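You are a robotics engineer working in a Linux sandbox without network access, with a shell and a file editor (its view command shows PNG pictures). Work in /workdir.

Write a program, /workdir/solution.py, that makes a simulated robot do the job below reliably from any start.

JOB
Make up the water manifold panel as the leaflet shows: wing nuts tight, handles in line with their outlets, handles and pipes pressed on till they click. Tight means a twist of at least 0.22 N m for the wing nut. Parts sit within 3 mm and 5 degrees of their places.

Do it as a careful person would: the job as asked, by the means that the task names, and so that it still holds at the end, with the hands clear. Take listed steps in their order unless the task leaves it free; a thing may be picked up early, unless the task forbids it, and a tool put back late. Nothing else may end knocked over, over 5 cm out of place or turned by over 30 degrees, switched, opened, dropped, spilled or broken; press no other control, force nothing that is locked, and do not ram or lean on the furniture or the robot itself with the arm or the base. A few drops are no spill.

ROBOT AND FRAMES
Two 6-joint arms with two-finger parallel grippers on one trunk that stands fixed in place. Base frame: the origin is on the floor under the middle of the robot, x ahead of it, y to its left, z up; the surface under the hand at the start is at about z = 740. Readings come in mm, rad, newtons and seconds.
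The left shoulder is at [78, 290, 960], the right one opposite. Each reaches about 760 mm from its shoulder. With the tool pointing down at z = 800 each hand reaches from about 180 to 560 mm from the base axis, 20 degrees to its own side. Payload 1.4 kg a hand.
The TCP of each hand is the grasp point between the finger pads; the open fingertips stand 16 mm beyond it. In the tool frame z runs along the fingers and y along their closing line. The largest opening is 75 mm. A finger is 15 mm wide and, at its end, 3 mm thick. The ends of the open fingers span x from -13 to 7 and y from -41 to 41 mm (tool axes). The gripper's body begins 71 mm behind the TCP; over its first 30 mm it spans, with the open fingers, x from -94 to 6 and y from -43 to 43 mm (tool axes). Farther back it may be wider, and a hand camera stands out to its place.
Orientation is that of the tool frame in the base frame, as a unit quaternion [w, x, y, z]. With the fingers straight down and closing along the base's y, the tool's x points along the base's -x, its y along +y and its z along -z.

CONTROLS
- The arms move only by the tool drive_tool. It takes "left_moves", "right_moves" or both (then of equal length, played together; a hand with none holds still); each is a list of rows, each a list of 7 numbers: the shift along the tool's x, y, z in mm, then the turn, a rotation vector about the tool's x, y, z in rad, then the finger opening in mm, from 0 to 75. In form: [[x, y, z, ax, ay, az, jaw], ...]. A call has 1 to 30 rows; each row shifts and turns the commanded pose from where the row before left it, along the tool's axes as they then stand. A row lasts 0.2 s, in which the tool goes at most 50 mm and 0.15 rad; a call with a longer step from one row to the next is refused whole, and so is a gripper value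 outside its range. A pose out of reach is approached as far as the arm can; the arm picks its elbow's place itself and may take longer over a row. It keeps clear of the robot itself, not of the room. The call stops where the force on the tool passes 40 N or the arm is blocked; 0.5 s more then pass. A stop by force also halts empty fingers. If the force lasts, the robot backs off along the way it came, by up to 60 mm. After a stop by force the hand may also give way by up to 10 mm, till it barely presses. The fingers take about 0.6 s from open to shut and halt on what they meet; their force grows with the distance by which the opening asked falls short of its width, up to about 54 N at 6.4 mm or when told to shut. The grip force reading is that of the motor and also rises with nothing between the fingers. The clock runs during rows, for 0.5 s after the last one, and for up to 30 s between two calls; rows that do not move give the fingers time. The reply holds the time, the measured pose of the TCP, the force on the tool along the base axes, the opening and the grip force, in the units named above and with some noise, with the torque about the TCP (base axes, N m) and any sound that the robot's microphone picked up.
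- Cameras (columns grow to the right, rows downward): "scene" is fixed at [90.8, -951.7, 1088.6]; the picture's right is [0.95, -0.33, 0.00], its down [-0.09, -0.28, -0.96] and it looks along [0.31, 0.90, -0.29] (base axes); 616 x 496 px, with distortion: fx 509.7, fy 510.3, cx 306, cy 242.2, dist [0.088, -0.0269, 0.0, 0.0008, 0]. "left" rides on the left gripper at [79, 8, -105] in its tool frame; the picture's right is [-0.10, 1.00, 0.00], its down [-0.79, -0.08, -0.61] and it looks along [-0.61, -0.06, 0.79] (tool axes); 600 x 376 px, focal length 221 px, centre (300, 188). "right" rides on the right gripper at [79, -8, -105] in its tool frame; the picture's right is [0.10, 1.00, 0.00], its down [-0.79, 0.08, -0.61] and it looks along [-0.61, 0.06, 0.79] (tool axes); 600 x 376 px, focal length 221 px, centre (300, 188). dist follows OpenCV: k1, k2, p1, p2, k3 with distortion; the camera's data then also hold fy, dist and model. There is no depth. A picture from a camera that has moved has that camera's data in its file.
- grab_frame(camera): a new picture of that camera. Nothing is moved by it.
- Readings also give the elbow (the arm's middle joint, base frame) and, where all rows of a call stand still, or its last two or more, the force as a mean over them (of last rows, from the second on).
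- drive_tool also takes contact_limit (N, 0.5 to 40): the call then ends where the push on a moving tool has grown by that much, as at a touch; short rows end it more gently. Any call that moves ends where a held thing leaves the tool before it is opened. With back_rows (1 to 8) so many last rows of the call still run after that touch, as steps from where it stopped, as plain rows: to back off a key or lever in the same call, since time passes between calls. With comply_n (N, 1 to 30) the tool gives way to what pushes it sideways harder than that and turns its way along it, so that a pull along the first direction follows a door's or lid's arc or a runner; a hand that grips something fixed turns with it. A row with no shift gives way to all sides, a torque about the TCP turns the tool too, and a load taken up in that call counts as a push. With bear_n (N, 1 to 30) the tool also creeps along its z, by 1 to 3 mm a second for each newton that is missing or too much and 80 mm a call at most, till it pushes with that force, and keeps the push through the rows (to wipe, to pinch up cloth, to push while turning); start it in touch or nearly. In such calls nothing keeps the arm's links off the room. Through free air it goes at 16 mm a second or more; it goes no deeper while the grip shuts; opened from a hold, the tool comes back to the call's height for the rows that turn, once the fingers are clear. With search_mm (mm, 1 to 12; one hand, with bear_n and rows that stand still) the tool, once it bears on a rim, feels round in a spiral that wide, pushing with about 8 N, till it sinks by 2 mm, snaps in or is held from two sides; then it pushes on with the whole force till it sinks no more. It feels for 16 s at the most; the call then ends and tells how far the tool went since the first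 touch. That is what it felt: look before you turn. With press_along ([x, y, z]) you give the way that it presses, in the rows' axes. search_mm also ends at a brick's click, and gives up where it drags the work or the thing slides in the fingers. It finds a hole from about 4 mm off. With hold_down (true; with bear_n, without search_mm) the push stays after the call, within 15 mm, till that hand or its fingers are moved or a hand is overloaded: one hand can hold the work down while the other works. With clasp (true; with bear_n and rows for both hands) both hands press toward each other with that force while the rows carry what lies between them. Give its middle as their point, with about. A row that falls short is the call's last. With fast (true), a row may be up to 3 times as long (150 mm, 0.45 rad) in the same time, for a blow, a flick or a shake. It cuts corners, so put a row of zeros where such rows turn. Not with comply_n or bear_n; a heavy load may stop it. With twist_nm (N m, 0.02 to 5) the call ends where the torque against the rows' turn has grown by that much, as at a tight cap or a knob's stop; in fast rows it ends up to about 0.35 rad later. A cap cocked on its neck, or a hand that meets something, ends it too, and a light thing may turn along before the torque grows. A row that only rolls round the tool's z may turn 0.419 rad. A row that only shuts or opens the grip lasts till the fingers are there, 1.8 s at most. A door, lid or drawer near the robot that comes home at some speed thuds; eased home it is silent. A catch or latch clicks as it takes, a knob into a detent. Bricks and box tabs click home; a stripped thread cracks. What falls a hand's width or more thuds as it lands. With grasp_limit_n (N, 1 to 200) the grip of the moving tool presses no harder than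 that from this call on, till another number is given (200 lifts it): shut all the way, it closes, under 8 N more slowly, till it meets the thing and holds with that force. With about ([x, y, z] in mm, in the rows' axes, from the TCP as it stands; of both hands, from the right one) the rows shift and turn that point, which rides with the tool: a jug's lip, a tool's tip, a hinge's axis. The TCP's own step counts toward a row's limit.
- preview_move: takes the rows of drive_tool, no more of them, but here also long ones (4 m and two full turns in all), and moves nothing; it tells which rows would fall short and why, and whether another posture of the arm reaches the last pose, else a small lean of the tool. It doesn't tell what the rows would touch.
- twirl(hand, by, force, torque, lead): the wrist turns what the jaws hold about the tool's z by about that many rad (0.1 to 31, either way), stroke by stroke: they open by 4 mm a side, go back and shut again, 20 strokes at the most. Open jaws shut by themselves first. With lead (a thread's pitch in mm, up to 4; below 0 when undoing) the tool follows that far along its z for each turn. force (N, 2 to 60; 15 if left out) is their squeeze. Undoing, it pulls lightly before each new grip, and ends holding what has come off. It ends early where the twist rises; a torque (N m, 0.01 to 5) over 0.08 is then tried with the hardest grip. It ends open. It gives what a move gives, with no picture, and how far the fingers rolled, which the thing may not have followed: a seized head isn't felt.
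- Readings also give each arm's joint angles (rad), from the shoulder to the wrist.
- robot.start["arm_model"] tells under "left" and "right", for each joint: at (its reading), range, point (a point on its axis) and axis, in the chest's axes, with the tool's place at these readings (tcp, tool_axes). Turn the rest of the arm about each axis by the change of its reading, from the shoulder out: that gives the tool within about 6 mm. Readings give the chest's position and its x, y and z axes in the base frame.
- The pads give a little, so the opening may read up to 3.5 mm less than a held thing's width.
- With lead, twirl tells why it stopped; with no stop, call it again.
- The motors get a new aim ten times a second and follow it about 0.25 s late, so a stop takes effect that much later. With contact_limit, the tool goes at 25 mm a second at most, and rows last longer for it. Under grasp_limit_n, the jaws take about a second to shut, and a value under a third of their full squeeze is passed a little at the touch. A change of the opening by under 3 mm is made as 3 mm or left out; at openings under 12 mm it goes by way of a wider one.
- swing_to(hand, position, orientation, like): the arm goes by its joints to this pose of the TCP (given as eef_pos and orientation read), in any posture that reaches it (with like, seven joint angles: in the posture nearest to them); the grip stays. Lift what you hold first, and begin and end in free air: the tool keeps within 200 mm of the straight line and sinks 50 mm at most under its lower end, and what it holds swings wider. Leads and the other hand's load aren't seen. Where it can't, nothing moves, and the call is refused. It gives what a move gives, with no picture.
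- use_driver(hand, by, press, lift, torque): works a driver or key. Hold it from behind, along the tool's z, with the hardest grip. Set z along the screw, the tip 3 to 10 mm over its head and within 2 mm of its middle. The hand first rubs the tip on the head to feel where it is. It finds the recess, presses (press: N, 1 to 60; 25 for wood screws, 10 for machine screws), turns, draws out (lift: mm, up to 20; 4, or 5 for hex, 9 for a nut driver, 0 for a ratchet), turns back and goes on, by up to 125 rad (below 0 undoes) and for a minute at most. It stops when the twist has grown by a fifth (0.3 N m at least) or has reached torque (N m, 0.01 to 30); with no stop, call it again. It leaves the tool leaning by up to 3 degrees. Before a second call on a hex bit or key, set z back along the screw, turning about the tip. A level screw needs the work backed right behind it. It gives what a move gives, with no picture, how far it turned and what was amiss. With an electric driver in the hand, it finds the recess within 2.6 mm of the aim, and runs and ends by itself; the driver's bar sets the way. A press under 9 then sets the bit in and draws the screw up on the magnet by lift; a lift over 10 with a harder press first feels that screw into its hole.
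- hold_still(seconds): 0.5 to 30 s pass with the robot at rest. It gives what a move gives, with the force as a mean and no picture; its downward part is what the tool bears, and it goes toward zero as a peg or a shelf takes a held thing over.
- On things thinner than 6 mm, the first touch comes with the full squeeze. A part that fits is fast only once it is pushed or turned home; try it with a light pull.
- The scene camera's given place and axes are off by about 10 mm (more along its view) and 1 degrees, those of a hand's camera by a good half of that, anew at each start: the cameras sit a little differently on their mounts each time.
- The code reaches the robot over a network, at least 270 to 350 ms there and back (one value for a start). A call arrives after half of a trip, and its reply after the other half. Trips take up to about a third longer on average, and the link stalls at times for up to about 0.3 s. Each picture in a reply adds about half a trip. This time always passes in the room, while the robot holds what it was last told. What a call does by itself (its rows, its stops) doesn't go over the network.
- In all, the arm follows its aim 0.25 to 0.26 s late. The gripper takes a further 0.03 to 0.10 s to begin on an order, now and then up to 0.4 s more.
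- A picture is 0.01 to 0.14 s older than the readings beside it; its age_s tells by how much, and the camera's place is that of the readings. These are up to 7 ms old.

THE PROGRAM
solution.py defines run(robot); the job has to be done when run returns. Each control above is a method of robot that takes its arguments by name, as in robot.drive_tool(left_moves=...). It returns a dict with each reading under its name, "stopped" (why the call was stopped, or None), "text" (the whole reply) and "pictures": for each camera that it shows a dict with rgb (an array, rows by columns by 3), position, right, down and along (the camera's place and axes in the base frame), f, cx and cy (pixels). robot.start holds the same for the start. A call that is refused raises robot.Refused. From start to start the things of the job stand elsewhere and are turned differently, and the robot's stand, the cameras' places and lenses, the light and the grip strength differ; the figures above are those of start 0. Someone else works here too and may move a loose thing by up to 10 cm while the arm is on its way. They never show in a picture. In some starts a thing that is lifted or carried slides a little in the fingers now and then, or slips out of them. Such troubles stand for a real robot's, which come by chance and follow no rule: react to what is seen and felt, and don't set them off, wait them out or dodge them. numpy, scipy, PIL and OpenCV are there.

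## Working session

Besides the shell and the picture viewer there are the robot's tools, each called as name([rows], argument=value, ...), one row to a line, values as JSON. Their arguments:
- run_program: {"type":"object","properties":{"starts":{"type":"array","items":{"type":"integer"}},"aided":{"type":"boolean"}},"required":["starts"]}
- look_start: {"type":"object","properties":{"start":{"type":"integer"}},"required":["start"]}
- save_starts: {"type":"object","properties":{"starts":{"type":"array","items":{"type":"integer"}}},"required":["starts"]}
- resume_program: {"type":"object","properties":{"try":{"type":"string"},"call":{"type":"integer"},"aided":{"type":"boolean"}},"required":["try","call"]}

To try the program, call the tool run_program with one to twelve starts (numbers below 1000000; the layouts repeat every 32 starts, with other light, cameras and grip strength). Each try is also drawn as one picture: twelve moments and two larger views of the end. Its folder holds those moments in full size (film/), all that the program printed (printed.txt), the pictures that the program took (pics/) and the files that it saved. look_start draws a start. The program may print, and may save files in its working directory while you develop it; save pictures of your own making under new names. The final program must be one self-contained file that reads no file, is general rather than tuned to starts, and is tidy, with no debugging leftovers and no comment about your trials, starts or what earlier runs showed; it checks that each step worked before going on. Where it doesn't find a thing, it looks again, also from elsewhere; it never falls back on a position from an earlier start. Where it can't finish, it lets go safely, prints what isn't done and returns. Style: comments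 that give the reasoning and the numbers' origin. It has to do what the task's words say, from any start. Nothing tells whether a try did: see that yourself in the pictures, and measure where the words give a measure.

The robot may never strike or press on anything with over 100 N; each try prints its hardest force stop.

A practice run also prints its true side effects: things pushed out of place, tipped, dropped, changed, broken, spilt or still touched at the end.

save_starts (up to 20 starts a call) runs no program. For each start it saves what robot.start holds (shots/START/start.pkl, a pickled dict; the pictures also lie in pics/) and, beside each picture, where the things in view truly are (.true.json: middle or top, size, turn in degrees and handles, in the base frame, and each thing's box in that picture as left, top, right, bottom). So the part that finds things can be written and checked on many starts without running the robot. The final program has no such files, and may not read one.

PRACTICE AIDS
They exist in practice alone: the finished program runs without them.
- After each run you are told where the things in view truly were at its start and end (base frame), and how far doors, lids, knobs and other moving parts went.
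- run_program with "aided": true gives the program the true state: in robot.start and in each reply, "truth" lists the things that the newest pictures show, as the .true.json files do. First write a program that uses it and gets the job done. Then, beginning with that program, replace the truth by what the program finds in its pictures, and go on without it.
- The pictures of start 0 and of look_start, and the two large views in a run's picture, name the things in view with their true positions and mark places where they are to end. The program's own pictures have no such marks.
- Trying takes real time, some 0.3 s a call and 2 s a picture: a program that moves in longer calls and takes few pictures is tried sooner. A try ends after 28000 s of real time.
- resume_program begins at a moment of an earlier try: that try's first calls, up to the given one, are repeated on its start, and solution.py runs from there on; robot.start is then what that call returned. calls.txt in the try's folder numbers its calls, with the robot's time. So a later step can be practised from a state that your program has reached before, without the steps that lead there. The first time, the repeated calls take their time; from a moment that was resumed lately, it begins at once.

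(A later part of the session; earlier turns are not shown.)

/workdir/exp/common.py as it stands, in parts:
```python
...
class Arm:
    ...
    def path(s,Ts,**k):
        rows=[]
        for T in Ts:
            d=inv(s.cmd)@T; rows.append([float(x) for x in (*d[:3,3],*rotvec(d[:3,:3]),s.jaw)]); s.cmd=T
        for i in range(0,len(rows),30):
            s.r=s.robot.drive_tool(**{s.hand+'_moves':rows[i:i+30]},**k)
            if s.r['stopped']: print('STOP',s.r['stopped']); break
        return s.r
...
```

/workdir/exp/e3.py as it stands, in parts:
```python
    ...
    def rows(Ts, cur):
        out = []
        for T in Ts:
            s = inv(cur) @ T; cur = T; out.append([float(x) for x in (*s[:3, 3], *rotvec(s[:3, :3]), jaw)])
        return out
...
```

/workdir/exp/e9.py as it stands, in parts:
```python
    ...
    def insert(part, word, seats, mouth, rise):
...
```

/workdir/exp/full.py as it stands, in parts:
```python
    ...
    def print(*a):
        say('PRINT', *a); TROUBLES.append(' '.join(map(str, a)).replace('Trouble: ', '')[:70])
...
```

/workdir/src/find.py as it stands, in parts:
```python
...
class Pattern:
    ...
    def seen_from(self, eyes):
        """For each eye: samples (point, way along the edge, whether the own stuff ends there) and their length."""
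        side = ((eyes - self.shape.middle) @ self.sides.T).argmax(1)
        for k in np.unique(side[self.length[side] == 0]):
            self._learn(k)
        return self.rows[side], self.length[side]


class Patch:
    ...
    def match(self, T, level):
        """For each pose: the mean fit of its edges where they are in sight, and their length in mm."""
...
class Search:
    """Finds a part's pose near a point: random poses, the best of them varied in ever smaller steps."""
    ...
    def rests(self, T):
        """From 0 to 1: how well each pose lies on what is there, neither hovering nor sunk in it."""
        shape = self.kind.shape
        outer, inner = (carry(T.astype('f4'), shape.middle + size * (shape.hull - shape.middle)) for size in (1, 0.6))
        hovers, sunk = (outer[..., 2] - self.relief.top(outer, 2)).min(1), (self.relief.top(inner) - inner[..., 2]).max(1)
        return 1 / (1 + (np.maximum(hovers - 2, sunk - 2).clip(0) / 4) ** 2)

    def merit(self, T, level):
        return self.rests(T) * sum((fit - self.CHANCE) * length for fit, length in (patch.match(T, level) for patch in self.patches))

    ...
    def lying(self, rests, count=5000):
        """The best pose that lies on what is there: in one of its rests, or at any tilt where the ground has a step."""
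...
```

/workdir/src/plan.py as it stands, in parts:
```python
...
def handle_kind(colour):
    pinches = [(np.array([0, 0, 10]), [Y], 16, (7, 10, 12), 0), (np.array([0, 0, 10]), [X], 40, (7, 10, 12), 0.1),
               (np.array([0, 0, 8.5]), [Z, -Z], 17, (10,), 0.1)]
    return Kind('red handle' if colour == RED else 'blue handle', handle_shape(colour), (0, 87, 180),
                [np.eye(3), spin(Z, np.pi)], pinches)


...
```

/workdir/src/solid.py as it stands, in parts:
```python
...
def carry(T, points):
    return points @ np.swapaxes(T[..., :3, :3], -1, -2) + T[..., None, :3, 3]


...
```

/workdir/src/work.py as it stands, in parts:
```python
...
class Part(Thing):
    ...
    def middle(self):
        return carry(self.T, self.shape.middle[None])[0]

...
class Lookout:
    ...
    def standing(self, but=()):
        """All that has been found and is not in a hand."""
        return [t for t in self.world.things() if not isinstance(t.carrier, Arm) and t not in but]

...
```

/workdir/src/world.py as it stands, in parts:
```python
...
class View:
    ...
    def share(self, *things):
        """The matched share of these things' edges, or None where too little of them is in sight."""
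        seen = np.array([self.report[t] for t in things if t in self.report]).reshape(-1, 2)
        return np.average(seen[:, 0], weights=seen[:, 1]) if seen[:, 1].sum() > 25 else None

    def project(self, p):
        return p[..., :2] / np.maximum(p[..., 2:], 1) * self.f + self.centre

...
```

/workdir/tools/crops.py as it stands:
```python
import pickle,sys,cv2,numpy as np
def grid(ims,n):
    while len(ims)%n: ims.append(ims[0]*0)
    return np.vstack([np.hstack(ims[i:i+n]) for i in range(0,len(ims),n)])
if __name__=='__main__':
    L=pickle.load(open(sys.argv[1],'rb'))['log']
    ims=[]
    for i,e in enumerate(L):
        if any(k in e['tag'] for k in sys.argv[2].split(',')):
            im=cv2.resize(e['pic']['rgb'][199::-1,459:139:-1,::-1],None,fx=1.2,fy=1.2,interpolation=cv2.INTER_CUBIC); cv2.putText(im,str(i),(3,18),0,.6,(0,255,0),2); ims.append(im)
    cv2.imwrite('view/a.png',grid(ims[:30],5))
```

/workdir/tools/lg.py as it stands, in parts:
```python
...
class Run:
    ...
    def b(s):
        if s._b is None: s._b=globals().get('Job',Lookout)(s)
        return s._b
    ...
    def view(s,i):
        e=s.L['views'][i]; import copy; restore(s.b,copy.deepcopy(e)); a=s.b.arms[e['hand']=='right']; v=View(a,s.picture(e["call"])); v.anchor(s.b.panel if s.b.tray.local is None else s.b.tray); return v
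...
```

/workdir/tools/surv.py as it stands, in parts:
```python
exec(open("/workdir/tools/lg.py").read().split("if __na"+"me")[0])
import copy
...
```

View /workdir/view/a.png

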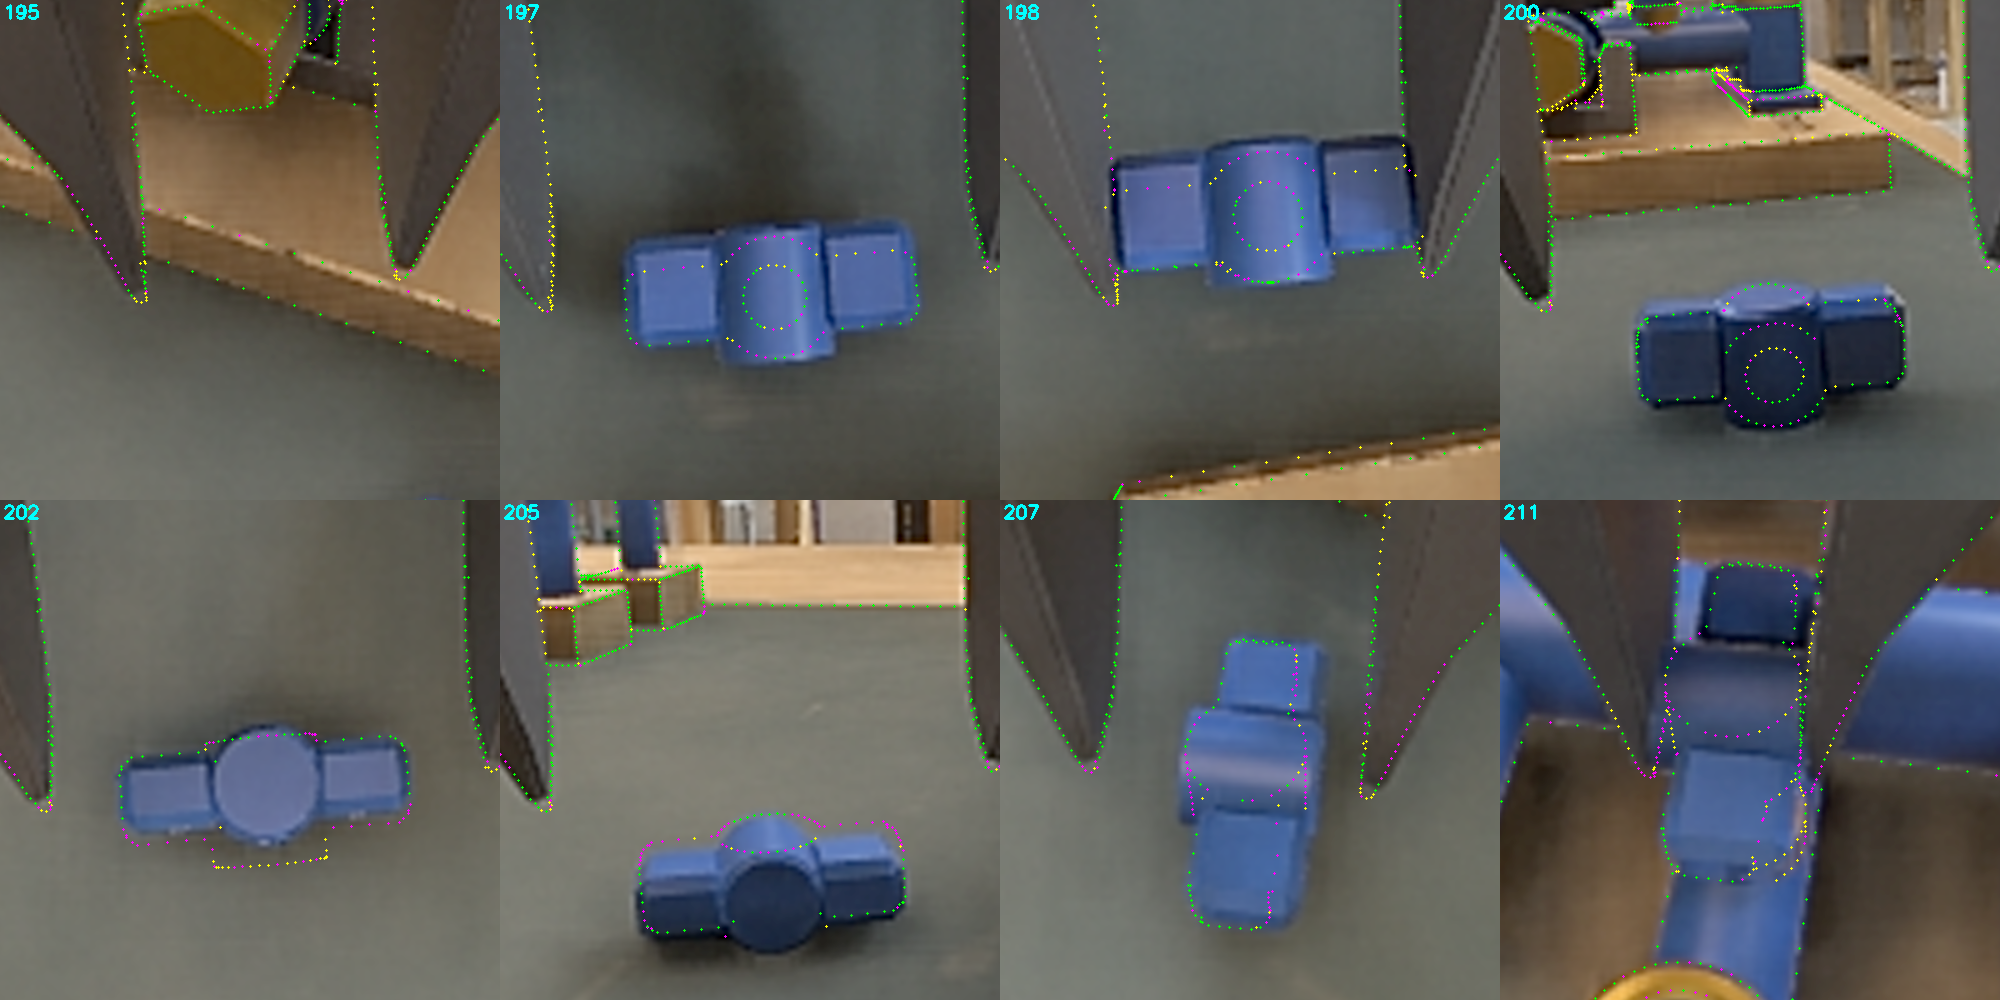

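```bash
cd /workdir; cat src/find.py
```

```text
# ---------------------------------------------------------------- finding things

def colour_mask(view, colour):
    a, b = np.moveaxis(tint(cv2.GaussianBlur(view.rgb, (0, 0), 0.7) * view.limb.balance), -1, 0)
    return {RED: (a > 0.17) & (a > 0.9 * b), BLUE: (b < -0.13) & (a < -0.02), WOOD: b > 0.1}[colour]


def blobs(mask, least):
    count, labels, stats, _ = cv2.connectedComponentsWithStats(mask.astype('u1'))
    return [np.argwhere(labels == k)[:, ::-1].astype(float) for k in range(1, count) if stats[k, 4] >= least]


def ground(view, uv, z):
    """Where the pixels' rays meet a level plane."""
    C = view.limb.camera
    rays = view.rays(uv) @ C[:3, :3].T
    return C[:3, 3] + rays * (z - C[2, 3]) / np.minimum(rays[..., 2:], -0.05)


def find_strips(view):
    """The middles of the panel's hot and cold strips: two parallel 150 x 26 mm patches, 216 mm apart."""
    strips = {}
    for colour in (RED, BLUE):
        strips[colour] = []
        for uv in blobs(colour_mask(view, colour), 80):
            corners = cv2.boxPoints(cv2.minAreaRect(ground(view, uv, BOARD_Z + 4)[:, :2].astype('f4')))
            short, long = sorted([corners[1] - corners[0], corners[2] - corners[1]], key=np.linalg.norm)
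            sizes = np.linalg.norm([long, short], axis=1)
            if 115 < sizes[0] < 200 and 15 < sizes[1] < 50 and view.inside(uv, 1).all():
                strips[colour].append((np.append(corners.mean(0), BOARD_Z + 4), np.append(unit(long), 0)))
    pairs = [(abs(np.linalg.norm(a - b) - 216) / 55 + abs(u @ unit(a - b)) / 0.3 + abs(v @ unit(a - b)) / 0.3, a, b)
             for a, u in strips[RED] for b, v in strips[BLUE]]
    misfit, hot, cold = min(pairs, key=lambda pair: pair[0], default=(9, None, None))
    return (hot, cold) if misfit < 1.8 else None


def pin(world, view, thing, local, seen, sigma):
    """Draws points of a thing toward the lines of sight through where they seem to be."""
    limb = view.limb
    sights = unit(carry(inv(limb.camera), np.array(seen)))
    A, J, miss = thing.jacobian() - limb.jacobian(camera=True), [], []
    for p, sight in zip(carry(thing.T, np.array(local, float)), sights @ limb.camera[:3, :3].T):
        across = np.eye(3) - np.outer(sight, sight)
        J.append(np.c_[np.cross(p, across), across] @ A)
        miss.append(across @ (limb.camera[:3, 3] - p))
    world.measure(np.vstack(J), np.concatenate(miss), sigma)


def slopes(rgb):
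    """The picture's gradients as a tensor (uu, uv, vv) of trace 1, and how much of an edge each pixel is."""
    smooth = cv2.GaussianBlur(rgb, (0, 0), 0.7)
    u, v = (cv2.Sobel(smooth, cv2.CV_32F, *order, scale=1 / 8) for order in ((1, 0), (0, 1)))
    tensor = np.array([u * u, u * v, v * v]).sum(3)
    size = tensor[0] + tensor[2] + 1e-6
    return tensor / size, size / (size + (2 + 0.025 * smooth.sum(2)) ** 2), size / cv2.dilate(size, None)


def clues(views, things, stuff, points):
    """How much the pictures show at each point that the known things don't explain: that colour, or for grey stuff any edges."""
    total, count = np.zeros((2,) + points.shape[:-1])
    for view in views:
        C, size = view.camera, view.size // 4
        uv = np.mgrid[:size[1], :size[0]][::-1].reshape(2, -1).T * 4 + 1.5
        _, seen, normal, _ = cast(things + view.fingers, C[:3, 3], view.rays(uv) @ C[:3, :3].T)
        seen, upward = seen.reshape(size[::-1]).astype('u1'), normal[:, 2].reshape(size[::-1]) > 0.9
        if stuff in (RED, BLUE):
            sign, known = colour_mask(view, stuff), np.isin(seen, (stuff, HAND))
        elif stuff == WOOD:
            sign, known = colour_mask(view, stuff), seen != NONE
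        else:
            sign = slopes(view.floats)[1] ** 2
            known = (seen != NONE) & ~(np.isin(seen, (MAT, WOOD)) & upward) | (cv2.dilate(seen, None) != seen)
            if stuff == BLACK:   # at least its sides are darker than the mat
                sign *= 0.3 + (cv2.erode(view.floats.sum(2), np.ones((5, 5))) < 0.6 * view.light)
        known = cv2.dilate(known.astype('u1'), None)
        p = carry(inv(C), points)
        uv = view.project(p)
        inside = view.inside(uv, 4) & (p[..., 2] > 40)
        u, v = np.moveaxis(np.rint(uv).astype(int) * inside[..., None], -1, 0)
        weight = inside * (known[v // 4, u // 4] == 0) * (250 / np.linalg.norm(p, axis=-1)) ** 4
        total, count = total + weight * sign[v, u], count + weight
    return total / (count + 0.1)


class Pattern:
    """A shape's visible edges as seen from all sides, so that many poses can be tried at once."""
    SIDES, SAMPLES = 260, 56

    def __init__(self, shape):
        self.shape, self.own = shape, shape.stuff[0]
        k = np.arange(self.SIDES) + 0.5
        z, a = 1 - 2 * k / self.SIDES, k * np.pi * (3 - 5 ** 0.5)
        self.sides = np.c_[np.sqrt(1 - z * z) * np.cos(a), np.sqrt(1 - z * z) * np.sin(a), z]
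        self.rows, self.length = np.zeros((self.SIDES, self.SAMPLES, 7), 'f4'), np.zeros(self.SIDES)

    def _learn(self, side):
        shape = self.shape
        eye = shape.middle + self.sides[side] * (170 + shape.radius)
        p, run = np.moveaxis(shape.edges[shape.outline(eye), :2], 1, 0)
        across = np.cross(run, unit(p - eye))
        length = np.linalg.norm(across, axis=1) + 1e-9
        step = 0.5 * across / length[:, None]
        depth, stuff, normal = (a.reshape(3, len(p), -1) for a in shape.cast(eye, unit(np.vstack([p, p - step, p + step]) - eye)))
        border, crease = (stuff[1] != stuff[2])[:, 0], (normal[1] * normal[2]).sum(1) < 0.5
        weight = np.cumsum(length * np.where(border, 1, 0.3 * crease) * (depth[0, :, 0] > np.linalg.norm(p - eye, axis=1) - 0.5))
        inner = (stuff[1:] == self.own)[..., 0]
        rows = np.c_[p, run * np.where(inner[1], -1, 1)[:, None], border & inner.any(0)]
        self.rows[side] = rows[np.searchsorted(weight, (np.arange(self.SAMPLES) + 0.5) / self.SAMPLES * weight[-1])]
        self.length[side] = weight[-1]

    def seen_from(self, eyes):
        """For each eye: samples (point, way along the edge, whether the own stuff ends there) and their length."""
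        side = ((eyes - self.shape.middle) @ self.sides.T).argmax(1)
        for k in np.unique(side[self.length[side] == 0]):
            self._learn(k)
        return self.rows[side], self.length[side]


class Patch:
    """The piece of a picture round a point, as tables of how well an edge of each direction fits at each pixel."""
    WAYS, WIDTHS = 16, (3.5, 2.2, 1.3, 0.7)

    def __init__(self, view, pattern, point, reach, things):
        self.pattern, self.from_base = pattern, inv(view.camera)
        p = carry(self.from_base, point[None])[0]
        self.distance = np.linalg.norm(p)
        pixels = view.f * self.distance / p[2] ** 2   # to the mm, at the most
        scale = min(1, 70 / (pixels * pattern.shape.radius))
        half = int((pattern.shape.radius + reach) * pixels * scale) + 6
        self.f, self.centre = view.f * scale, (view.centre - view.project(p)) * scale + half
        grid = np.mgrid[:2 * half + 1, :2 * half + 1][::-1].transpose(1, 2, 0)
        uv = ((grid - self.centre) / scale + view.centre).astype('f4')
        rgb = cv2.GaussianBlur(view.floats, (0, 0), 0.5 / scale) if scale < 0.8 else view.floats
        rgb = cv2.remap(rgb, uv, None, cv2.INTER_CUBIC, borderMode=cv2.BORDER_REPLICATE).clip(0)
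        tensor, edge, ridge = slopes(rgb)
        # A pose is neither right nor wrong where something hides the point's level, or known things show edges or the own stuff.
        C, coarse = view.camera, uv[::3, ::3]
        rays = view.rays(coarse.reshape(-1, 2)) @ C[:3, :3].T
        depth, stuff, normal, _ = cast(things + view.fingers, C[:3, 3], rays)
        hidden = (np.minimum(depth, 1e4) * rays[:, 2] + C[2, 3] > point[2] + 4) & (depth < self.distance + 10)
        cell = ((grid + 1) // 3).clip(0, len(coarse) - 1) @ [1, len(coarse)]
        hidden, faces = (a.astype('u1')[cell] for a in (hidden | np.isin(stuff, (HAND, pattern.own)), 2 * stuff + (normal[:, 2] > 0.7)))
        known = cv2.dilate(hidden, None) | cv2.morphologyEx(faces, cv2.MORPH_GRADIENT, np.ones((4, 4)))
        self.open = (known == 0) & view.inside(uv)
        self.open[[0, -1]] = self.open[:, [0, -1]] = False
        usual = np.array(TINTS[pattern.own], 'f4')
        rgb = cv2.GaussianBlur(rgb, (0, 0), 0.7)
        off = (tint(rgb * view.limb.balance) - usual[:2]) / usual[2:] * (1 - gloom(rgb) * (pattern.own == BLACK))
        suits = (0.08 + np.exp(-0.5 * (off ** 2).sum(2))).clip(0, 0.5) / 0.5
        if pattern.own == BLACK:   # even its shiny top is seldom much lighter than the mat
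            suits *= np.interp(rgb.sum(2) / view.light, [1.2, 1.7], [1, 0.2])
        tables = []
        for a in np.arange(self.WAYS) * 2 * np.pi / self.WAYS:
            c, s = np.cos(a), np.sin(a)
            plain = edge * ridge ** 0.5 * (tensor[0] * c * c + 2 * tensor[1] * c * s + tensor[2] * s * s) ** 4
            inner, outer = (np.roll(suits, (k * round(2.2 * s), k * round(2.2 * c)), (0, 1)) for k in (1, -1))
            tables += [plain, plain * inner * (1 - 0.6 * outer ** 2 * (pattern.own in (RED, BLUE)))]
        tables = np.stack(tables, -1).astype('f4')
        self.tables = [cv2.GaussianBlur(cv2.dilate(tables, np.ones((2 * int(w) + 1,) * 2)), (0, 0), 0.5 + w / 2.5) for w in self.WIDTHS]

    def match(self, T, level):
        """For each pose: the mean fit of its edges where they are in sight, and their length in mm."""
        A = (self.from_base @ T).astype('f4')
        rows, length = self.pattern.seen_from(-np.einsum('nji,nj->ni', A[:, :3, :3], A[:, :3, 3]))
        p, run = carry(A, rows[..., :3]), rows[..., 3:6] @ A[:, :3, :3].transpose(0, 2, 1)
        flat = p[..., :2] / np.maximum(p[..., 2:], 1)
        run = run[..., :2] - flat * run[..., 2:]
        way = np.rint(np.arctan2(-run[..., 0], run[..., 1]) * (self.WAYS / 2 / np.pi)).astype('i4') % self.WAYS
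        u, v = np.moveaxis(np.rint(flat * self.f + self.centre).astype('i4').clip(0, len(self.open) - 1), -1, 0)
        seen = self.open[v, u]
        fit = self.tables[level][v, u, 2 * way + rows[..., 6].astype('i4')]
        return (fit * seen).sum(1) / seen.sum(1).clip(1), length * seen.mean(1)


class Search:
    """Finds a part's pose near a point: random poses, the best of them varied in ever smaller steps."""
    CHANCE = 0.2   # the fit that edges reach by luck

    def __init__(self, views, kind, point, reach, things):
        self.kind, self.point, self.reach, self.relief = kind, point, reach, Relief(things)
        patches = []
        for view in views:
            p = carry(inv(view.camera), point[None])[0]
            if p[2] > 50 and view.inside(view.project(p), 4):
                patches.append((np.linalg.norm(p) ** 2 / p[2], view))
        patches = [Patch(view, kind.pattern, point, reach, things) for _, view in sorted(patches, key=lambda pair: pair[0])[:4]]
        self.patches = sorted(patches, key=lambda patch: -patch.open.mean() * patch.f / patch.distance)[:3]

    def rests(self, T):
        """From 0 to 1: how well each pose lies on what is there, neither hovering nor sunk in it."""
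        shape = self.kind.shape
        outer, inner = (carry(T.astype('f4'), shape.middle + size * (shape.hull - shape.middle)) for size in (1, 0.6))
        hovers, sunk = (outer[..., 2] - self.relief.top(outer, 2)).min(1), (self.relief.top(inner) - inner[..., 2]).max(1)
        return 1 / (1 + (np.maximum(hovers - 2, sunk - 2).clip(0) / 4) ** 2)

    def merit(self, T, level):
        return self.rests(T) * sum((fit - self.CHANCE) * length for fit, length in (patch.match(T, level) for patch in self.patches))

    def share(self, T):
        fit, length = np.array([patch.match(T[None], 2) for patch in self.patches]).reshape(-1, 2).T
        return self.rests(T[None])[0] * fit @ length / max(length.sum(), 110 + 4 * self.kind.shape.radius)   # a glimpse proves little

    def _vary(self, T, free, size):
        """Copies of poses, turned about the vertical and shifted; the free ones in all six ways."""
        shape = self.kind.shape
        step = DICE.normal(size=(len(T), 6)) * size * DICE.uniform(0.3, 1.3, (len(T), 1))
        step[:, [0, 1, 5]] *= np.where(free[:, None], 1, [0, 0, 0.15])
        R, middle = rot(step[:, :3] * 1.3 / shape.radius) @ T[:, :3, :3], carry(T, shape.middle[None])[:, 0]
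        return poses(R, middle + step[:, 3:] - R @ shape.middle)

    def refine(self, T, free):
        """The best pose that these lead to, and whether it is a free one."""
        pixel = min(patch.distance / patch.f for patch in self.patches)
        for level, keep, brood in ((0, 90, 20), (1, 50, 30), (1, 30, 40), (2, 20, 50), (2, 14, 60), (3, 10, 80), (3, 6, 80)):
            merit = self.merit(T, level)
            best = np.argsort(-merit * np.where(free, 0.9, 1))[:keep]   # a free pose has more ways to fit by luck
            T, free = T[best], free[best]
            young = self._vary(np.repeat(T, brood, 0), np.repeat(free, brood), 0.9 * Patch.WIDTHS[level] * pixel)
            young[::brood] = T
            T = young[self.merit(young, level).reshape(-1, brood).argmax(1) + brood * np.arange(len(T))]
            if keep == 30:   # a part that looks much the same either way up must be tried both ways
                T, free = np.concatenate([T, T[:10] @ self.kind.flip]), np.r_[free, free[:10]]
        best = (self.merit(T, 3) * np.where(free, 0.9, 1)).argmax()
        return T[best], free[best]

    def lying(self, rests, count=5000):
        """The best pose that lies on what is there: in one of its rests, or at any tilt where the ground has a step."""
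        shape, relief = self.kind.shape, self.relief
        xy = self.point[:2] + DICE.normal(size=(count, 2)) * self.reach / 2.2
        R = spin(UP, DICE.uniform(0, 2 * np.pi, count)) @ np.array(rests)[DICE.integers(len(rests), size=count), :3, :3]
        heights = relief.top(xy[:200] + DICE.normal(size=(200, 2)) * min(shape.radius / 3, 8))
        free = (np.ptp(heights) > 5) & (np.arange(count) % 2 == 0)
        R = rot(DICE.normal(size=(count, 3)) * [1, 1, 0] * min(12 / shape.radius, 0.5) * free[:, None]) @ R
        p = (shape.hull - shape.middle).astype('f4') @ R.transpose(0, 2, 1).astype('f4')
        z = (relief.top(xy[:, None] + 0.88 * p[..., :2]) - p[..., 2]).max(1)
        return self.refine(poses(R, np.c_[xy, z] - R @ shape.middle), free)
```

```bash
cd /workdir; export OMP_NUM_THREADS=1; sed -n 1,110p src/plan.py; cat > /tmp/s30.py <<'E'
import sys; sys.argv=['x']; sys.path.insert(0,'/workdir/tools')
from lg import *
r=Run('030_start30')
V=[r.view(i) for i in (194,195)]; b=r.b
part=min((p for p in b.parts if 'blue handle' in p.name and p.local is not None),key=lambda p:np.linalg.norm(p.middle-[381,73,762]))
print(part.middle, part.T[:3,:3].round(2))
ims=[]
for k in range(6):
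    s=Search(V,part.kind,part.middle,8+part.shape.radius/4,b.standing([part]))
    T,l=s.lying(part.kind.rests); print(len(s.patches),carry(T,part.shape.middle[None]).round(1),np.degrees(np.arccos(T[2,2])).round(),l,s.share(T).round(2),s.merit(T[None],3))
for v in V:
    uv=v.project(carry(inv(v.camera),part.middle[None])[0]).astype(int); print(uv)
    ims.append(cv2.resize(v.rgb[max(uv[1]-45,0):uv[1]+45,uv[0]-45:uv[0]+45,::-1],(540,540),interpolation=cv2.INTER_CUBIC)[::-1,::-1])
for p in s.patches: ims.append(cv2.resize(np.repeat(p.open[...,None],3,2).astype('u1')*255,(540,540),interpolation=0)[::-1,::-1])
cv2.imwrite('view/a.png',grid(ims,4))
E
python3 /tmp/s30.py
```

```text
# ---------------------------------------------------------------- grips and routes

X, Y, Z = np.eye(3)
NEVER = 1e3   # the cost of what cannot be done


def round_about(axis, first, angles):
    return [spin(axis, a) @ first for a in np.radians(angles)]


class Kind:
    """A sort of part: its shape, how it can lie, what turns leave it the same, and how it can be held.

    A pinch is a point of the part, the closing lines through it, its width there, how far
    beyond the TCP that point may lie, and a cost that grows as the hold gets less sure.
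    grips[i, k] is the tool's pose in the part's axes: the i-th way to hold it, in its k-th like copy.
    least is the share of its edges that a search must match; grey parts match other things more easily.
    A rest is a tilt in degrees at which it lies on a plane; it comes to an odd one only by a fall."""
    CLEAR = 5   # mm between each open finger and the part

    def __init__(self, name, shape, rests, same, pinches, least=0.35, mass=0.0, topples=False, odd_rests=()):
        self.name, self.shape, self.least, self.mass, self.topples = name, shape, least, mass, topples
        self.small = shape.radius < 30
        self.rests, self.odd_rests = ([self.resting(spin(X, np.radians(a))) for a in tilts] for tilts in (rests, odd_rests))
        self.same = np.array([pose(R, shape.middle * Z - R @ (shape.middle * Z)) for R in same])
        self.flip = pose(spin(X, np.pi), shape.middle - spin(X, np.pi) @ shape.middle)
        self.pattern = Pattern(shape)
        grips = []
        for point, lines, width, depths, cost in pinches:
            for y in lines:
                for z in round_about(y, unit(np.cross(y, np.cross(y, Z)) if abs(y[2]) < 0.9 else X), range(0, 360, 10)):
                    R = np.array([np.cross(y, z), y, z]).T
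                    # The pad's middle lies 2 mm to the fingers' wide side; near their tips it holds less well.
                    grips += [(pose(R, point - R @ [-2 + max(d - 10, 0) / 2, 0, d]), width, d, cost + max(d - 6, 0) ** 2 / 40) for d in depths]
        T, width, depth, cost = map(np.array, zip(*grips))
        fits = shape.depth(carry(T, skin(width)), 1).max(1) < 0.8
        for way in (0, 8, 16, 28):
            fits[fits] = shape.depth(carry(backed(T[fits], way), skin(width[fits] + 2 * self.CLEAR)), 3).max(1) < -2
        self.grips, self.width, self.depth, self.cost = self.same @ T[fits, None], width[fits], depth[fits], cost[fits]
        self.opening, self.by_tips = self.width + 2 * self.CLEAR, self.small & (self.width > 30)

    def risk(self, way, lying, T, exposed=False):
        """What it costs more to pinch a part by its tips: near the bench's edge, or where it lies on its side.

        There it may roll on its hub, though seldom under a hand that leans less than 30 degrees."""
        rolls = 25 * (lean_of(T) - 0.52).clip(0) * (abs(lying[..., 2, 2]) < 0.7)
        return self.by_tips[way] * (rolls + exposed * (3 + 10 * lean_of(T) + 3 * self.cost[way]))

    def distrust(self, way):
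        """A grip has failed: from now on it and those like it cost more."""
        alike = (self.grips[:, :, :3, 2] @ self.grips[way, 0, :3, 2] > 0.9).any(1)
        self.cost += 2 * (alike & (self.width == self.width[way]) & (self.depth >= self.depth[way]))

    def resting(self, R):
        """The pose in which the part, turned so, touches a plane with its middle over the origin."""
        return pose(R, np.r_[-(R @ self.shape.middle)[:2], -(self.shape.corners @ R[2]).min()])


def manifold_kind(colour):
    side = 1 if colour == RED else -1
    # The middle branch lies under the centre of mass; the body offers room between the branches.
    pinches = [(np.array([side * x, 0, 0]), round_about(X, k * Y, range(-30, 31, 10)), 20.3, (8,), 0) for x in (33, 41) for k in (1, -1)]
    pinches += [(np.array([0, y, 0]), round_about(Y, k * X, range(-30, 31, 10)), 30.4, (8,), 0.6) for y in (25, -25) for k in (1, -1)]
    return Kind('hot manifold' if colour == RED else 'cold manifold', manifold_shape(colour), (0,), [np.eye(3)], pinches, 0.4, 0.3)


def bar_kind():
    pinches = [(np.array([x, 0, z]), [Y], 16, depths, abs(x) / 60 + cost) for x in (-45, -36, -26, 0, 26, 36, 45) for z in (3.5, 8.5)
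               for depths, cost in (((8, 11), 0), ((12.5,), 3))]
    pinches += [(np.array([x, 0, 6]), [Z], 12, (8, 11, 12.5), abs(x) / 60) for x in (-42, -24, 0, 24, 42)]
    same = [spin(Z, a) @ spin(X, b) for a in (0, np.pi) for b in (0, np.pi)]
    return Kind('clamp bar', bar_shape(), (0, 90), same, pinches, 0.48, topples=True)


def nut_kind():
    # The wings' tips slope, so the very ends of the fingers are good for turning it but hardly for lifting it.
    pinches = [(np.array([0, 0, 6.5]), [Y], 14.8, (8, 11), 0), (np.array([0, 0, 13.5]), [X], 37.6, (8, 10.5), 0.3),
               (np.array([0, 0, 14.5]), [X], 37.6, (12.5,), 7), (np.array([0, 0, 5.5]), [Z, -Z], 11, (13.5,), 0)]
    return Kind('wing nut', nut_shape(), (0, 90, 180), [np.eye(3), spin(Z, np.pi)], pinches, 0.5, odd_rests=(121,))


def handle_kind(colour):
    pinches = [(np.array([0, 0, 10]), [Y], 16, (7, 10, 12), 0), (np.array([0, 0, 10]), [X], 40, (7, 10, 12), 0.1),
               (np.array([0, 0, 8.5]), [Z, -Z], 17, (10,), 0.1)]
    return Kind('red handle' if colour == RED else 'blue handle', handle_shape(colour), (0, 87, 180),
                [np.eye(3), spin(Z, np.pi)], pinches)


def pipe_kind(colour):
    pinches = [(np.array([0, 0, 72]), [X], 16, (0, 9), 0)]
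    same = [spin(Z, a) @ spin(X, b) for a in np.radians(range(0, 360, 15)) for b in (0, np.pi)]
    return Kind('red pipe' if colour == RED else 'blue pipe', pipe_shape(colour), (0, 90), same, pinches, 0.42)


def lean_of(T):
    return np.arccos(np.clip(-T[..., 2, 2], -1, 1))


def pose_costs(arm, relief, T, opening, rise):
    """What it costs to have the open hand at each of these poses, and to get to and from them."""
    shape, opening, T = T.shape[:-2], np.broadcast_to(opening, T.shape[:-2]).ravel(), T.reshape(-1, 4, 4)
    lean, cost = lean_of(T), np.full(len(T), 2 * NEVER)
    # The gripper's body meets the bench at a lean of about 55 degrees; only higher up can it lean more.
    ok = np.nonzero(lean < np.minimum(0.95 + (T[:, 2, 3] - BOARD_Z).clip(0) / 150, 1.5))[0]
    room, slack = np.full((2, len(T)), 9.)
    for way in (lambda T: T, lambda T: backed(T, 35), lambda T: moved(T, rise * UP)):
        room[ok] = np.minimum(room[ok], arm.reaches(way(T[ok]), relief))
        ok = ok[room[ok] > 0.04]
[381.12  72.28 761.53] [[ 1.   -0.04  0.03]
 [ 0.04  1.   -0.02]
 [-0.02  0.02  1.  ]]
2 [[381.8  72.2 762.5]] 180.0 False 0.46 [37.34]
2 [[381.6  72.  762.5]] 180.0 False 0.46 [37.37]
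2 [[381.7  72.2 762.7]] 180.0 False 0.46 [37.41]
2 [[381.4  72.7 762.6]] 180.0 False 0.48 [37.03]
2 [[381.8  71.9 762.1]] 180.0 False 0.46 [38.5]
2 [[381.5  72.5 762.4]] 180.0 False 0.47 [37.39]
[289 108]
[247  96]
```

View /workdir/view/a.png

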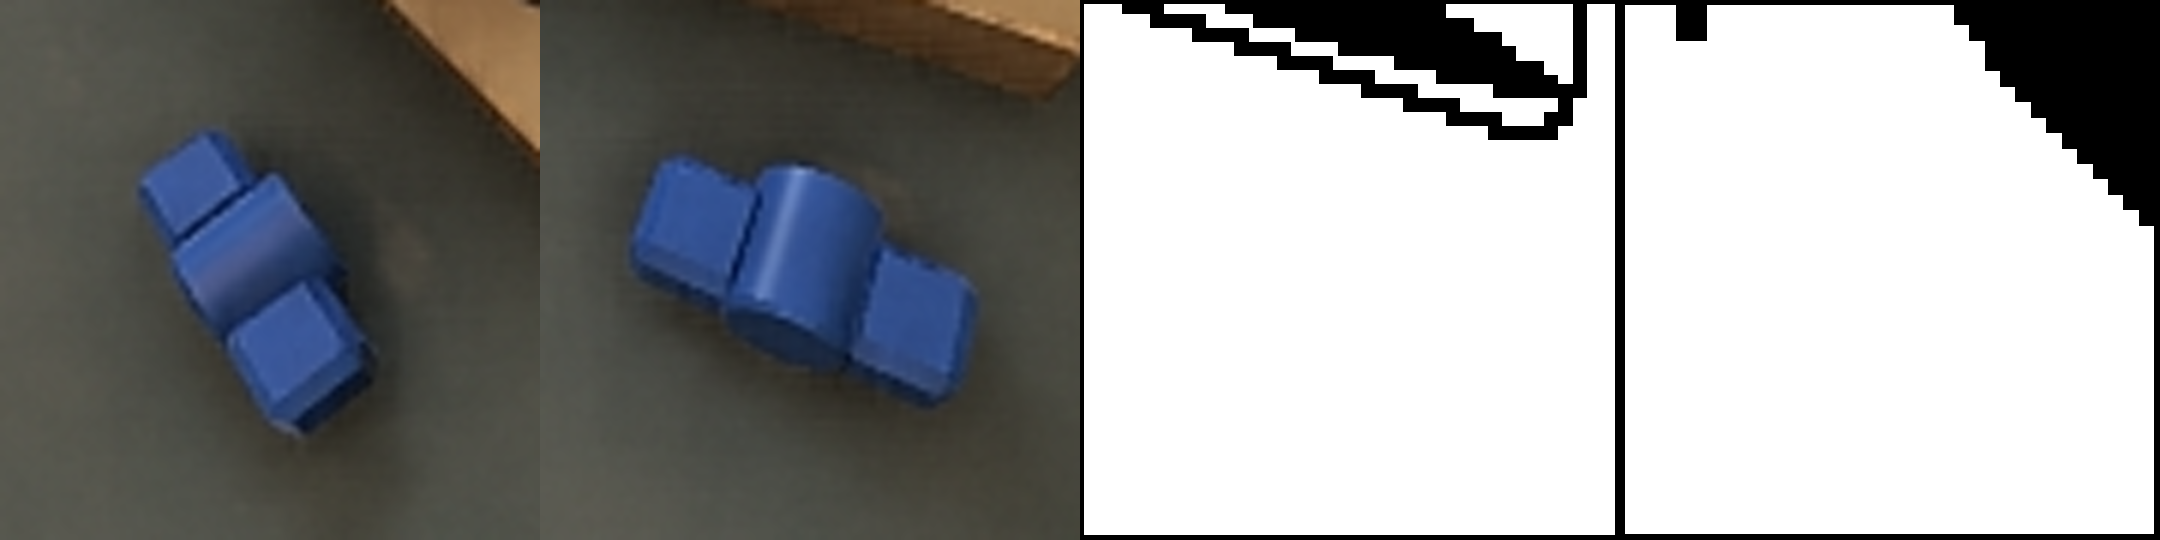

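```bash
cd /workdir; export OMP_NUM_THREADS=1; cat > /tmp/s30.py <<'E'
import sys; sys.argv=['x']; sys.path.insert(0,'/workdir/tools')
from lg import *
r=Run('030_start30')
V=[r.view(i) for i in (194,195)]; b=r.b
part=min((p for p in b.parts if 'blue handle' in p.name and p.local is not None),key=lambda p:np.linalg.norm(p.middle-[381,73,762]))
ims=[]
s=Search(V,part.kind,part.middle,8+part.shape.radius/4,b.standing([part]))
for rest in part.kind.rests:
  for k in range(2):
    T,l=s.lying([rest]); print(carry(T,part.shape.middle[None]).round(1),np.degrees(np.arccos(T[2,2])).round(),T[:3,2].round(2),l,s.share(T).round(2),[s.merit(T[None],k).round(1) for k in range(4)],[np.round(p.match(T[None],3),2).ravel() for p in s.patches], s.rests(T[None]))
  for v in V:
    uv0=v.project(carry(inv(v.camera),part.middle[None])[0]).astype(int)
    im=cv2.resize(v.rgb[uv0[1]-40:uv0[1]+40,uv0[0]-40:uv0[0]+40,::-1],(480,480),interpolation=cv2.INTER_CUBIC)
    A=inv(v.camera)@T; rows,_=part.kind.pattern.seen_from(inv(A)[None,:3,3])
    for u,o in zip(v.project(carry(A,rows[0,:,:3])),rows[0,:,6]): cv2.circle(im,tuple(((u-uv0+40.5)*6).astype(int)),2,(0,255,0) if o else (0,255,255),-1)
    ims.append(im[::-1,::-1])
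cv2.imwrite('view/a.png',grid(ims[::2]+ims[1::2],3))
E
python3 /tmp/s30.py
```

```text
[[382.   71.9 762.3]] 180.0 [ 0. -0. -1.] False 0.46 [array([177.8]), array([155.2]), array([114.2]), array([36.7])] [array([  0.31, 232.03]), array([  0.25, 213.64])] [1.]
[[381.8  72.2 762.5]] 180.0 [ 0. -0. -1.] False 0.46 [array([181.8]), array([158.7]), array([117.2]), array([37.2])] [array([  0.31, 232.03]), array([  0.25, 213.64])] [1.]
[[381.3  72.6 762. ]] 87.0 [0.03 1.   0.05] False 0.59 [array([145.4]), array([136.3]), array([114.7]), array([55.4])] [array([  0.41, 147.63]), array([  0.37, 143.87])] [1.]
[[381.3  72.4 762.3]] 87.0 [0.01 1.   0.05] False 0.6 [array([145.2]), array([136.4]), array([115.2]), array([55.6])] [array([  0.43, 147.63]), array([  0.35, 143.87])] [1.]
[[381.8  72.  762.4]] 180.0 [ 0. -0. -1.] False 0.46 [array([180.9]), array([157.]), array([115.]), array([38.4])] [array([  0.32, 232.03]), array([  0.25, 213.64])] [1.]
[[381.7  71.9 762.3]] 180.0 [ 0. -0. -1.] False 0.46 [array([179.9]), array([155.9]), array([114.6]), array([38.])] [array([  0.32, 232.03]), array([  0.25, 213.64])] [1.]
```

View /workdir/view/a.png

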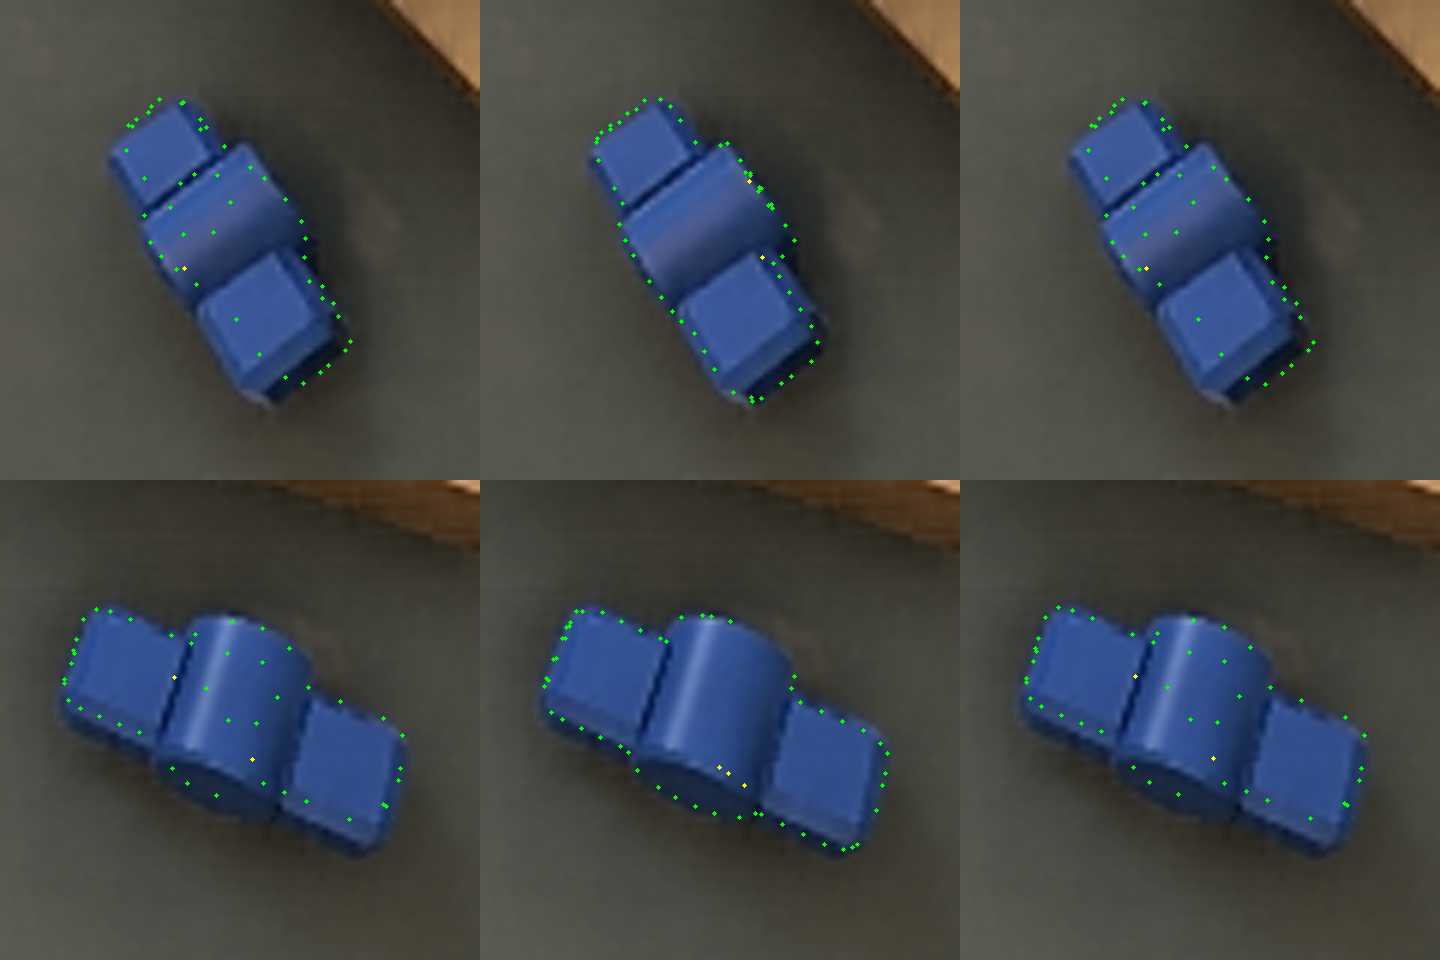

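```bash
cd /workdir; export OMP_NUM_THREADS=1; cat tools/surv.py; cat tools/two.sh; cat > /tmp/gs.py <<'E'
import glob,re,collections,numpy as np
G=collections.defaultdict(list); S=collections.defaultdict(list); H=collections.defaultdict(list)
for f in sorted(glob.glob('/workdir/runs/0[23][0-9]_*/trace.txt')):
    if int(f.split('/')[-2][:3])<26: continue
    cur=None; phase=None
    for l in open(f):
        m=re.search(r'ROUTE (\w+ \w+) .* tilt (\d+) cost \S+ \w+ w (\S+) d (\S+)',l)
        if m: cur=(m[1].split()[1],float(m[3])); nm=''.join(w[:3] for w in m[1].split()); phase='pre'; tl=m[2]; continue
        if 'STEP' in l or 'MARK' in l: cur=None
        if not cur: continue
        m=re.search(r' grip \[.*\] (\S+)',l)
        if m: G[cur].append(float(m[1])-cur[1]); phase='held'; continue
        if ' down' in l or ' press' in l: phase=None
        if ' look' in l and phase:
            q=[float(x) for x in re.findall(nm+r' (\d\.\d\d)',l)]
            if q: (S if phase=='pre' else H)[(cur[0],)+((cur[1],) if phase=='held' else (int(round(int(tl)/90))*90,))].append(max(q))
for k,v in sorted(G.items()): print('grip',k,len(v),np.percentile(v,[0,10,50,90]).round(1),np.sort(v)[-4:].round(1))
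for n,D in ('pre',S),('held',H):
    for k,v in sorted(D.items()): print(n,k,len(v),np.percentile(v,[0,3,10,50,90]).round(2))
E
python3 /tmp/gs.py
```

```text
exec(open("/workdir/tools/lg.py").read().split("if __na"+"me")[0])
import copy
def truth_of(n):
    out={}
    for f in sorted(glob.glob(f'shots/{n%32}/pics/*.true.json')):
        for t in json.load(open(f))['things']: out[(t['name'],tuple(t['centre']))]=t
    return list(out.values())
def survey_of(name):
    """run, views; the world is left as at the end of the survey"""
    r=Run(name); b=r.b; Vs=r.L['views']; ti=b.world.members.index(b.tray); pk=[b.world.members.index(p) for p in b.parts]
    last=max(i for i,e in enumerate(Vs) if all(all(v['m'][k].get('local') is None for k in pk) for v in Vs[:i+1]))
    first=min(i for i,e in enumerate(Vs) if e['m'][ti].get('local') is not None)
    idx=[i for i in range(first,last+1) if Vs[i]['hand']==Vs[first]['hand']][-6:]+list(range(last-5,last+1))
    V=[(lambda v:(b.world.even_out(v),v)[1])(r.view(i)) for i in idx]; b.world.P[:]=0; b.find_leaflet(V); r.idx=idx
    return r,V
def truths(r,i):
    """true things at view i in my frame"""
    b=r.b; call=r.L['views'][i]['call']; seen={}
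    for c in r.L['calls']:
        if c[0]<=call:
            for t in c[3].get('truth') or []: seen[(t['name'],tuple(np.round(np.array(t['centre'])/12)))]=t
    T=list(seen.values()); P=[t for t in T if 'panel' in t['name']][-1]
    n=int(r.dir.split('start')[1]); T+=[t for t in truth_of(n) if 'blue' in t['name'] and not any(u['name']==t['name'] and np.linalg.norm(np.subtract(u['centre'],t['centre']))<15 for u in T)]
    R=spin(UP,np.radians(P['yaw']+90))
    return [(t['name'].replace('valve ','').replace(' stub',''),carry(b.panel.T,((np.array(t['centre'])-[*P['centre'][:2],772])@R)[None])[0],t['tilt']) for t in T if t is not P and 'panel' not in t['name']]
def judge(r,T):
    out=[]
    for p in r.b.parts:
        if 'pipe' in p.name or 'manifold' in p.name:
            if p.local is None: out.append('MISS '+short(p))
            continue
        if p.local is None: out.append('MISS '+short(p)); continue
        d=min([np.linalg.norm(c-p.middle) for n,c,_ in T if n==p.name],default=99)
        if d>9 and not (p.name=='blue handle' and sum(n==p.name for n,_,_ in T)<3): out.append('%s %s %s'%('FALSE' if d>20 else 'off%.0f'%d,short(p),p.middle.round()))
    return out
RUNS=[os.path.basename(d) for d in sorted(glob.glob('runs/02[3-9]_*')+glob.glob('runs/03*_*')) if os.path.exists(d+'/log.pkl') and len(glob.glob(d+'/pics/*.png'))>20 and 'STEP <lambda>' in open(d+'/trace.txt').read(200)]
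if __name__=='__main__':
    for name in RUNS[int(sys.argv[1])::int(sys.argv[2])]:
        r,V=survey_of(name); T=truths(r,r.idx[-1]); t=time.time(); got=[]; acc=r.b.accept
        r.b.accept=lambda p,s,*a:(got.append((p,s)) if s>p.kind.least else 0,acc(p,s,*a))[1]
        r.b.pick_out(r.b.parts,V); r.b.pick_out(r.b.parts,V)
        print(name,'%.0fs'%(time.time()-t),' '.join('%s%.0f%s'%(p.name.split()[-1][0],s*100,'?'*int(p.misses>1)) for p,s in got),'|',*judge(r,T),flush=True)
#!/bin/sh
# two.sh script [args]: runs both halves in parallel
s=$1; shift; export OMP_NUM_THREADS=1
timeout 575 python3 $s 1 2 "$@" > /workdir/view/s1.txt 2>&1 &
timeout 575 python3 $s 0 2 "$@" > /workdir/view/s0.txt 2>&1; wait; cat /workdir/view/s0.txt /workdir/view/s1.txt
grip ('bar', 12.0) 1 [-12. -12. -12. -12.] [-12.]
grip ('bar', 16.0) 46 [-16.   -0.9  -0.6  -0.5] [-0.4 -0.4 -0.4 -0.4]
grip ('handle', 16.0) 130 [-1.7 -1.3 -1.1 -0.9] [-0.9 -0.5  1.3  1.4]
grip ('handle', 17.0) 9 [0.3 0.3 0.4 0.6] [0.4 0.4 0.6 0.7]
grip ('handle', 39.6) 30 [-24.8  -0.5  -0.4   0.6] [0.6 1.  1.  1.6]
grip ('handle', 40.0) 27 [-21.   -1.1  -0.8  -0.1] [-0.3  0.1  0.3  1.4]
grip ('manifold', 20.3) 15 [-0.7 -0.7 -0.6 -0.5] [-0.6 -0.5 -0.5 -0.5]
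grip ('manifold', 30.4) 26 [-0.7 -0.7 -0.5 -0.4] [-0.4 -0.4 -0.4 -0.3]
grip ('nut', 11.0) 1 [1.5 1.5 1.5 1.5] [1.5]
grip ('nut', 14.8) 3 [-1.1 -1.1 -0.9 -0.8] [-1.1 -0.9 -0.8]
grip ('nut', 37.6) 72 [-37.6 -37.6  -1.2  -1.1] [-1.1 -1.1 -1.  -1. ]
grip ('pipe', 16.0) 95 [-1.5 -1.2 -1.  -0.9] [-0.9 -0.9 -0.9 -0.8]
pre ('bar', 0) 39 [0.25 0.7  0.81 0.88 0.94]
pre ('bar', 90) 2 [0.57 0.57 0.57 0.58 0.6 ]
pre ('bar', 180) 57 [0.2  0.68 0.78 0.89 0.97]
pre ('handle', 0) 282 [0.   0.53 0.66 0.83 0.92]
pre ('handle', 90) 78 [0.45 0.5  0.59 0.76 0.9 ]
pre ('handle', 180) 18 [0.4  0.45 0.69 0.92 0.99]
pre ('manifold', 0) 83 [0.05 0.58 0.62 0.7  0.79]
pre ('nut', 0) 40 [0.67 0.69 0.79 0.86 0.94]
pre ('nut', 90) 110 [0.47 0.58 0.7  0.87 0.96]
pre ('nut', 180) 2 [0.69 0.69 0.69 0.71 0.73]
pre ('pipe', 0) 189 [0.57 0.67 0.75 0.88 0.95]
pre ('pipe', 90) 2 [0.56 0.56 0.56 0.57 0.58]
held ('bar', 16.0) 212 [0.59 0.73 0.77 0.86 0.93]
held ('handle', 16.0) 557 [0.4  0.52 0.56 0.71 0.85]
held ('handle', 17.0) 16 [0.47 0.48 0.54 0.64 0.76]
held ('handle', 39.6) 62 [0.53 0.56 0.62 0.78 0.86]
held ('handle', 40.0) 53 [0.16 0.49 0.58 0.73 0.92]
held ('manifold', 20.3) 64 [0.57 0.58 0.63 0.7  0.77]
held ('manifold', 30.4) 117 [0.52 0.56 0.6  0.66 0.7 ]
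held ('nut', 11.0) 2 [0.52 0.52 0.54 0.6  0.66]
held ('nut', 14.8) 14 [0.65 0.67 0.72 0.79 0.85]
held ('nut', 37.6) 188 [0.5  0.65 0.73 0.87 0.94]
held ('pipe', 16.0) 440 [0.51 0.61 0.71 0.81 0.91]
```

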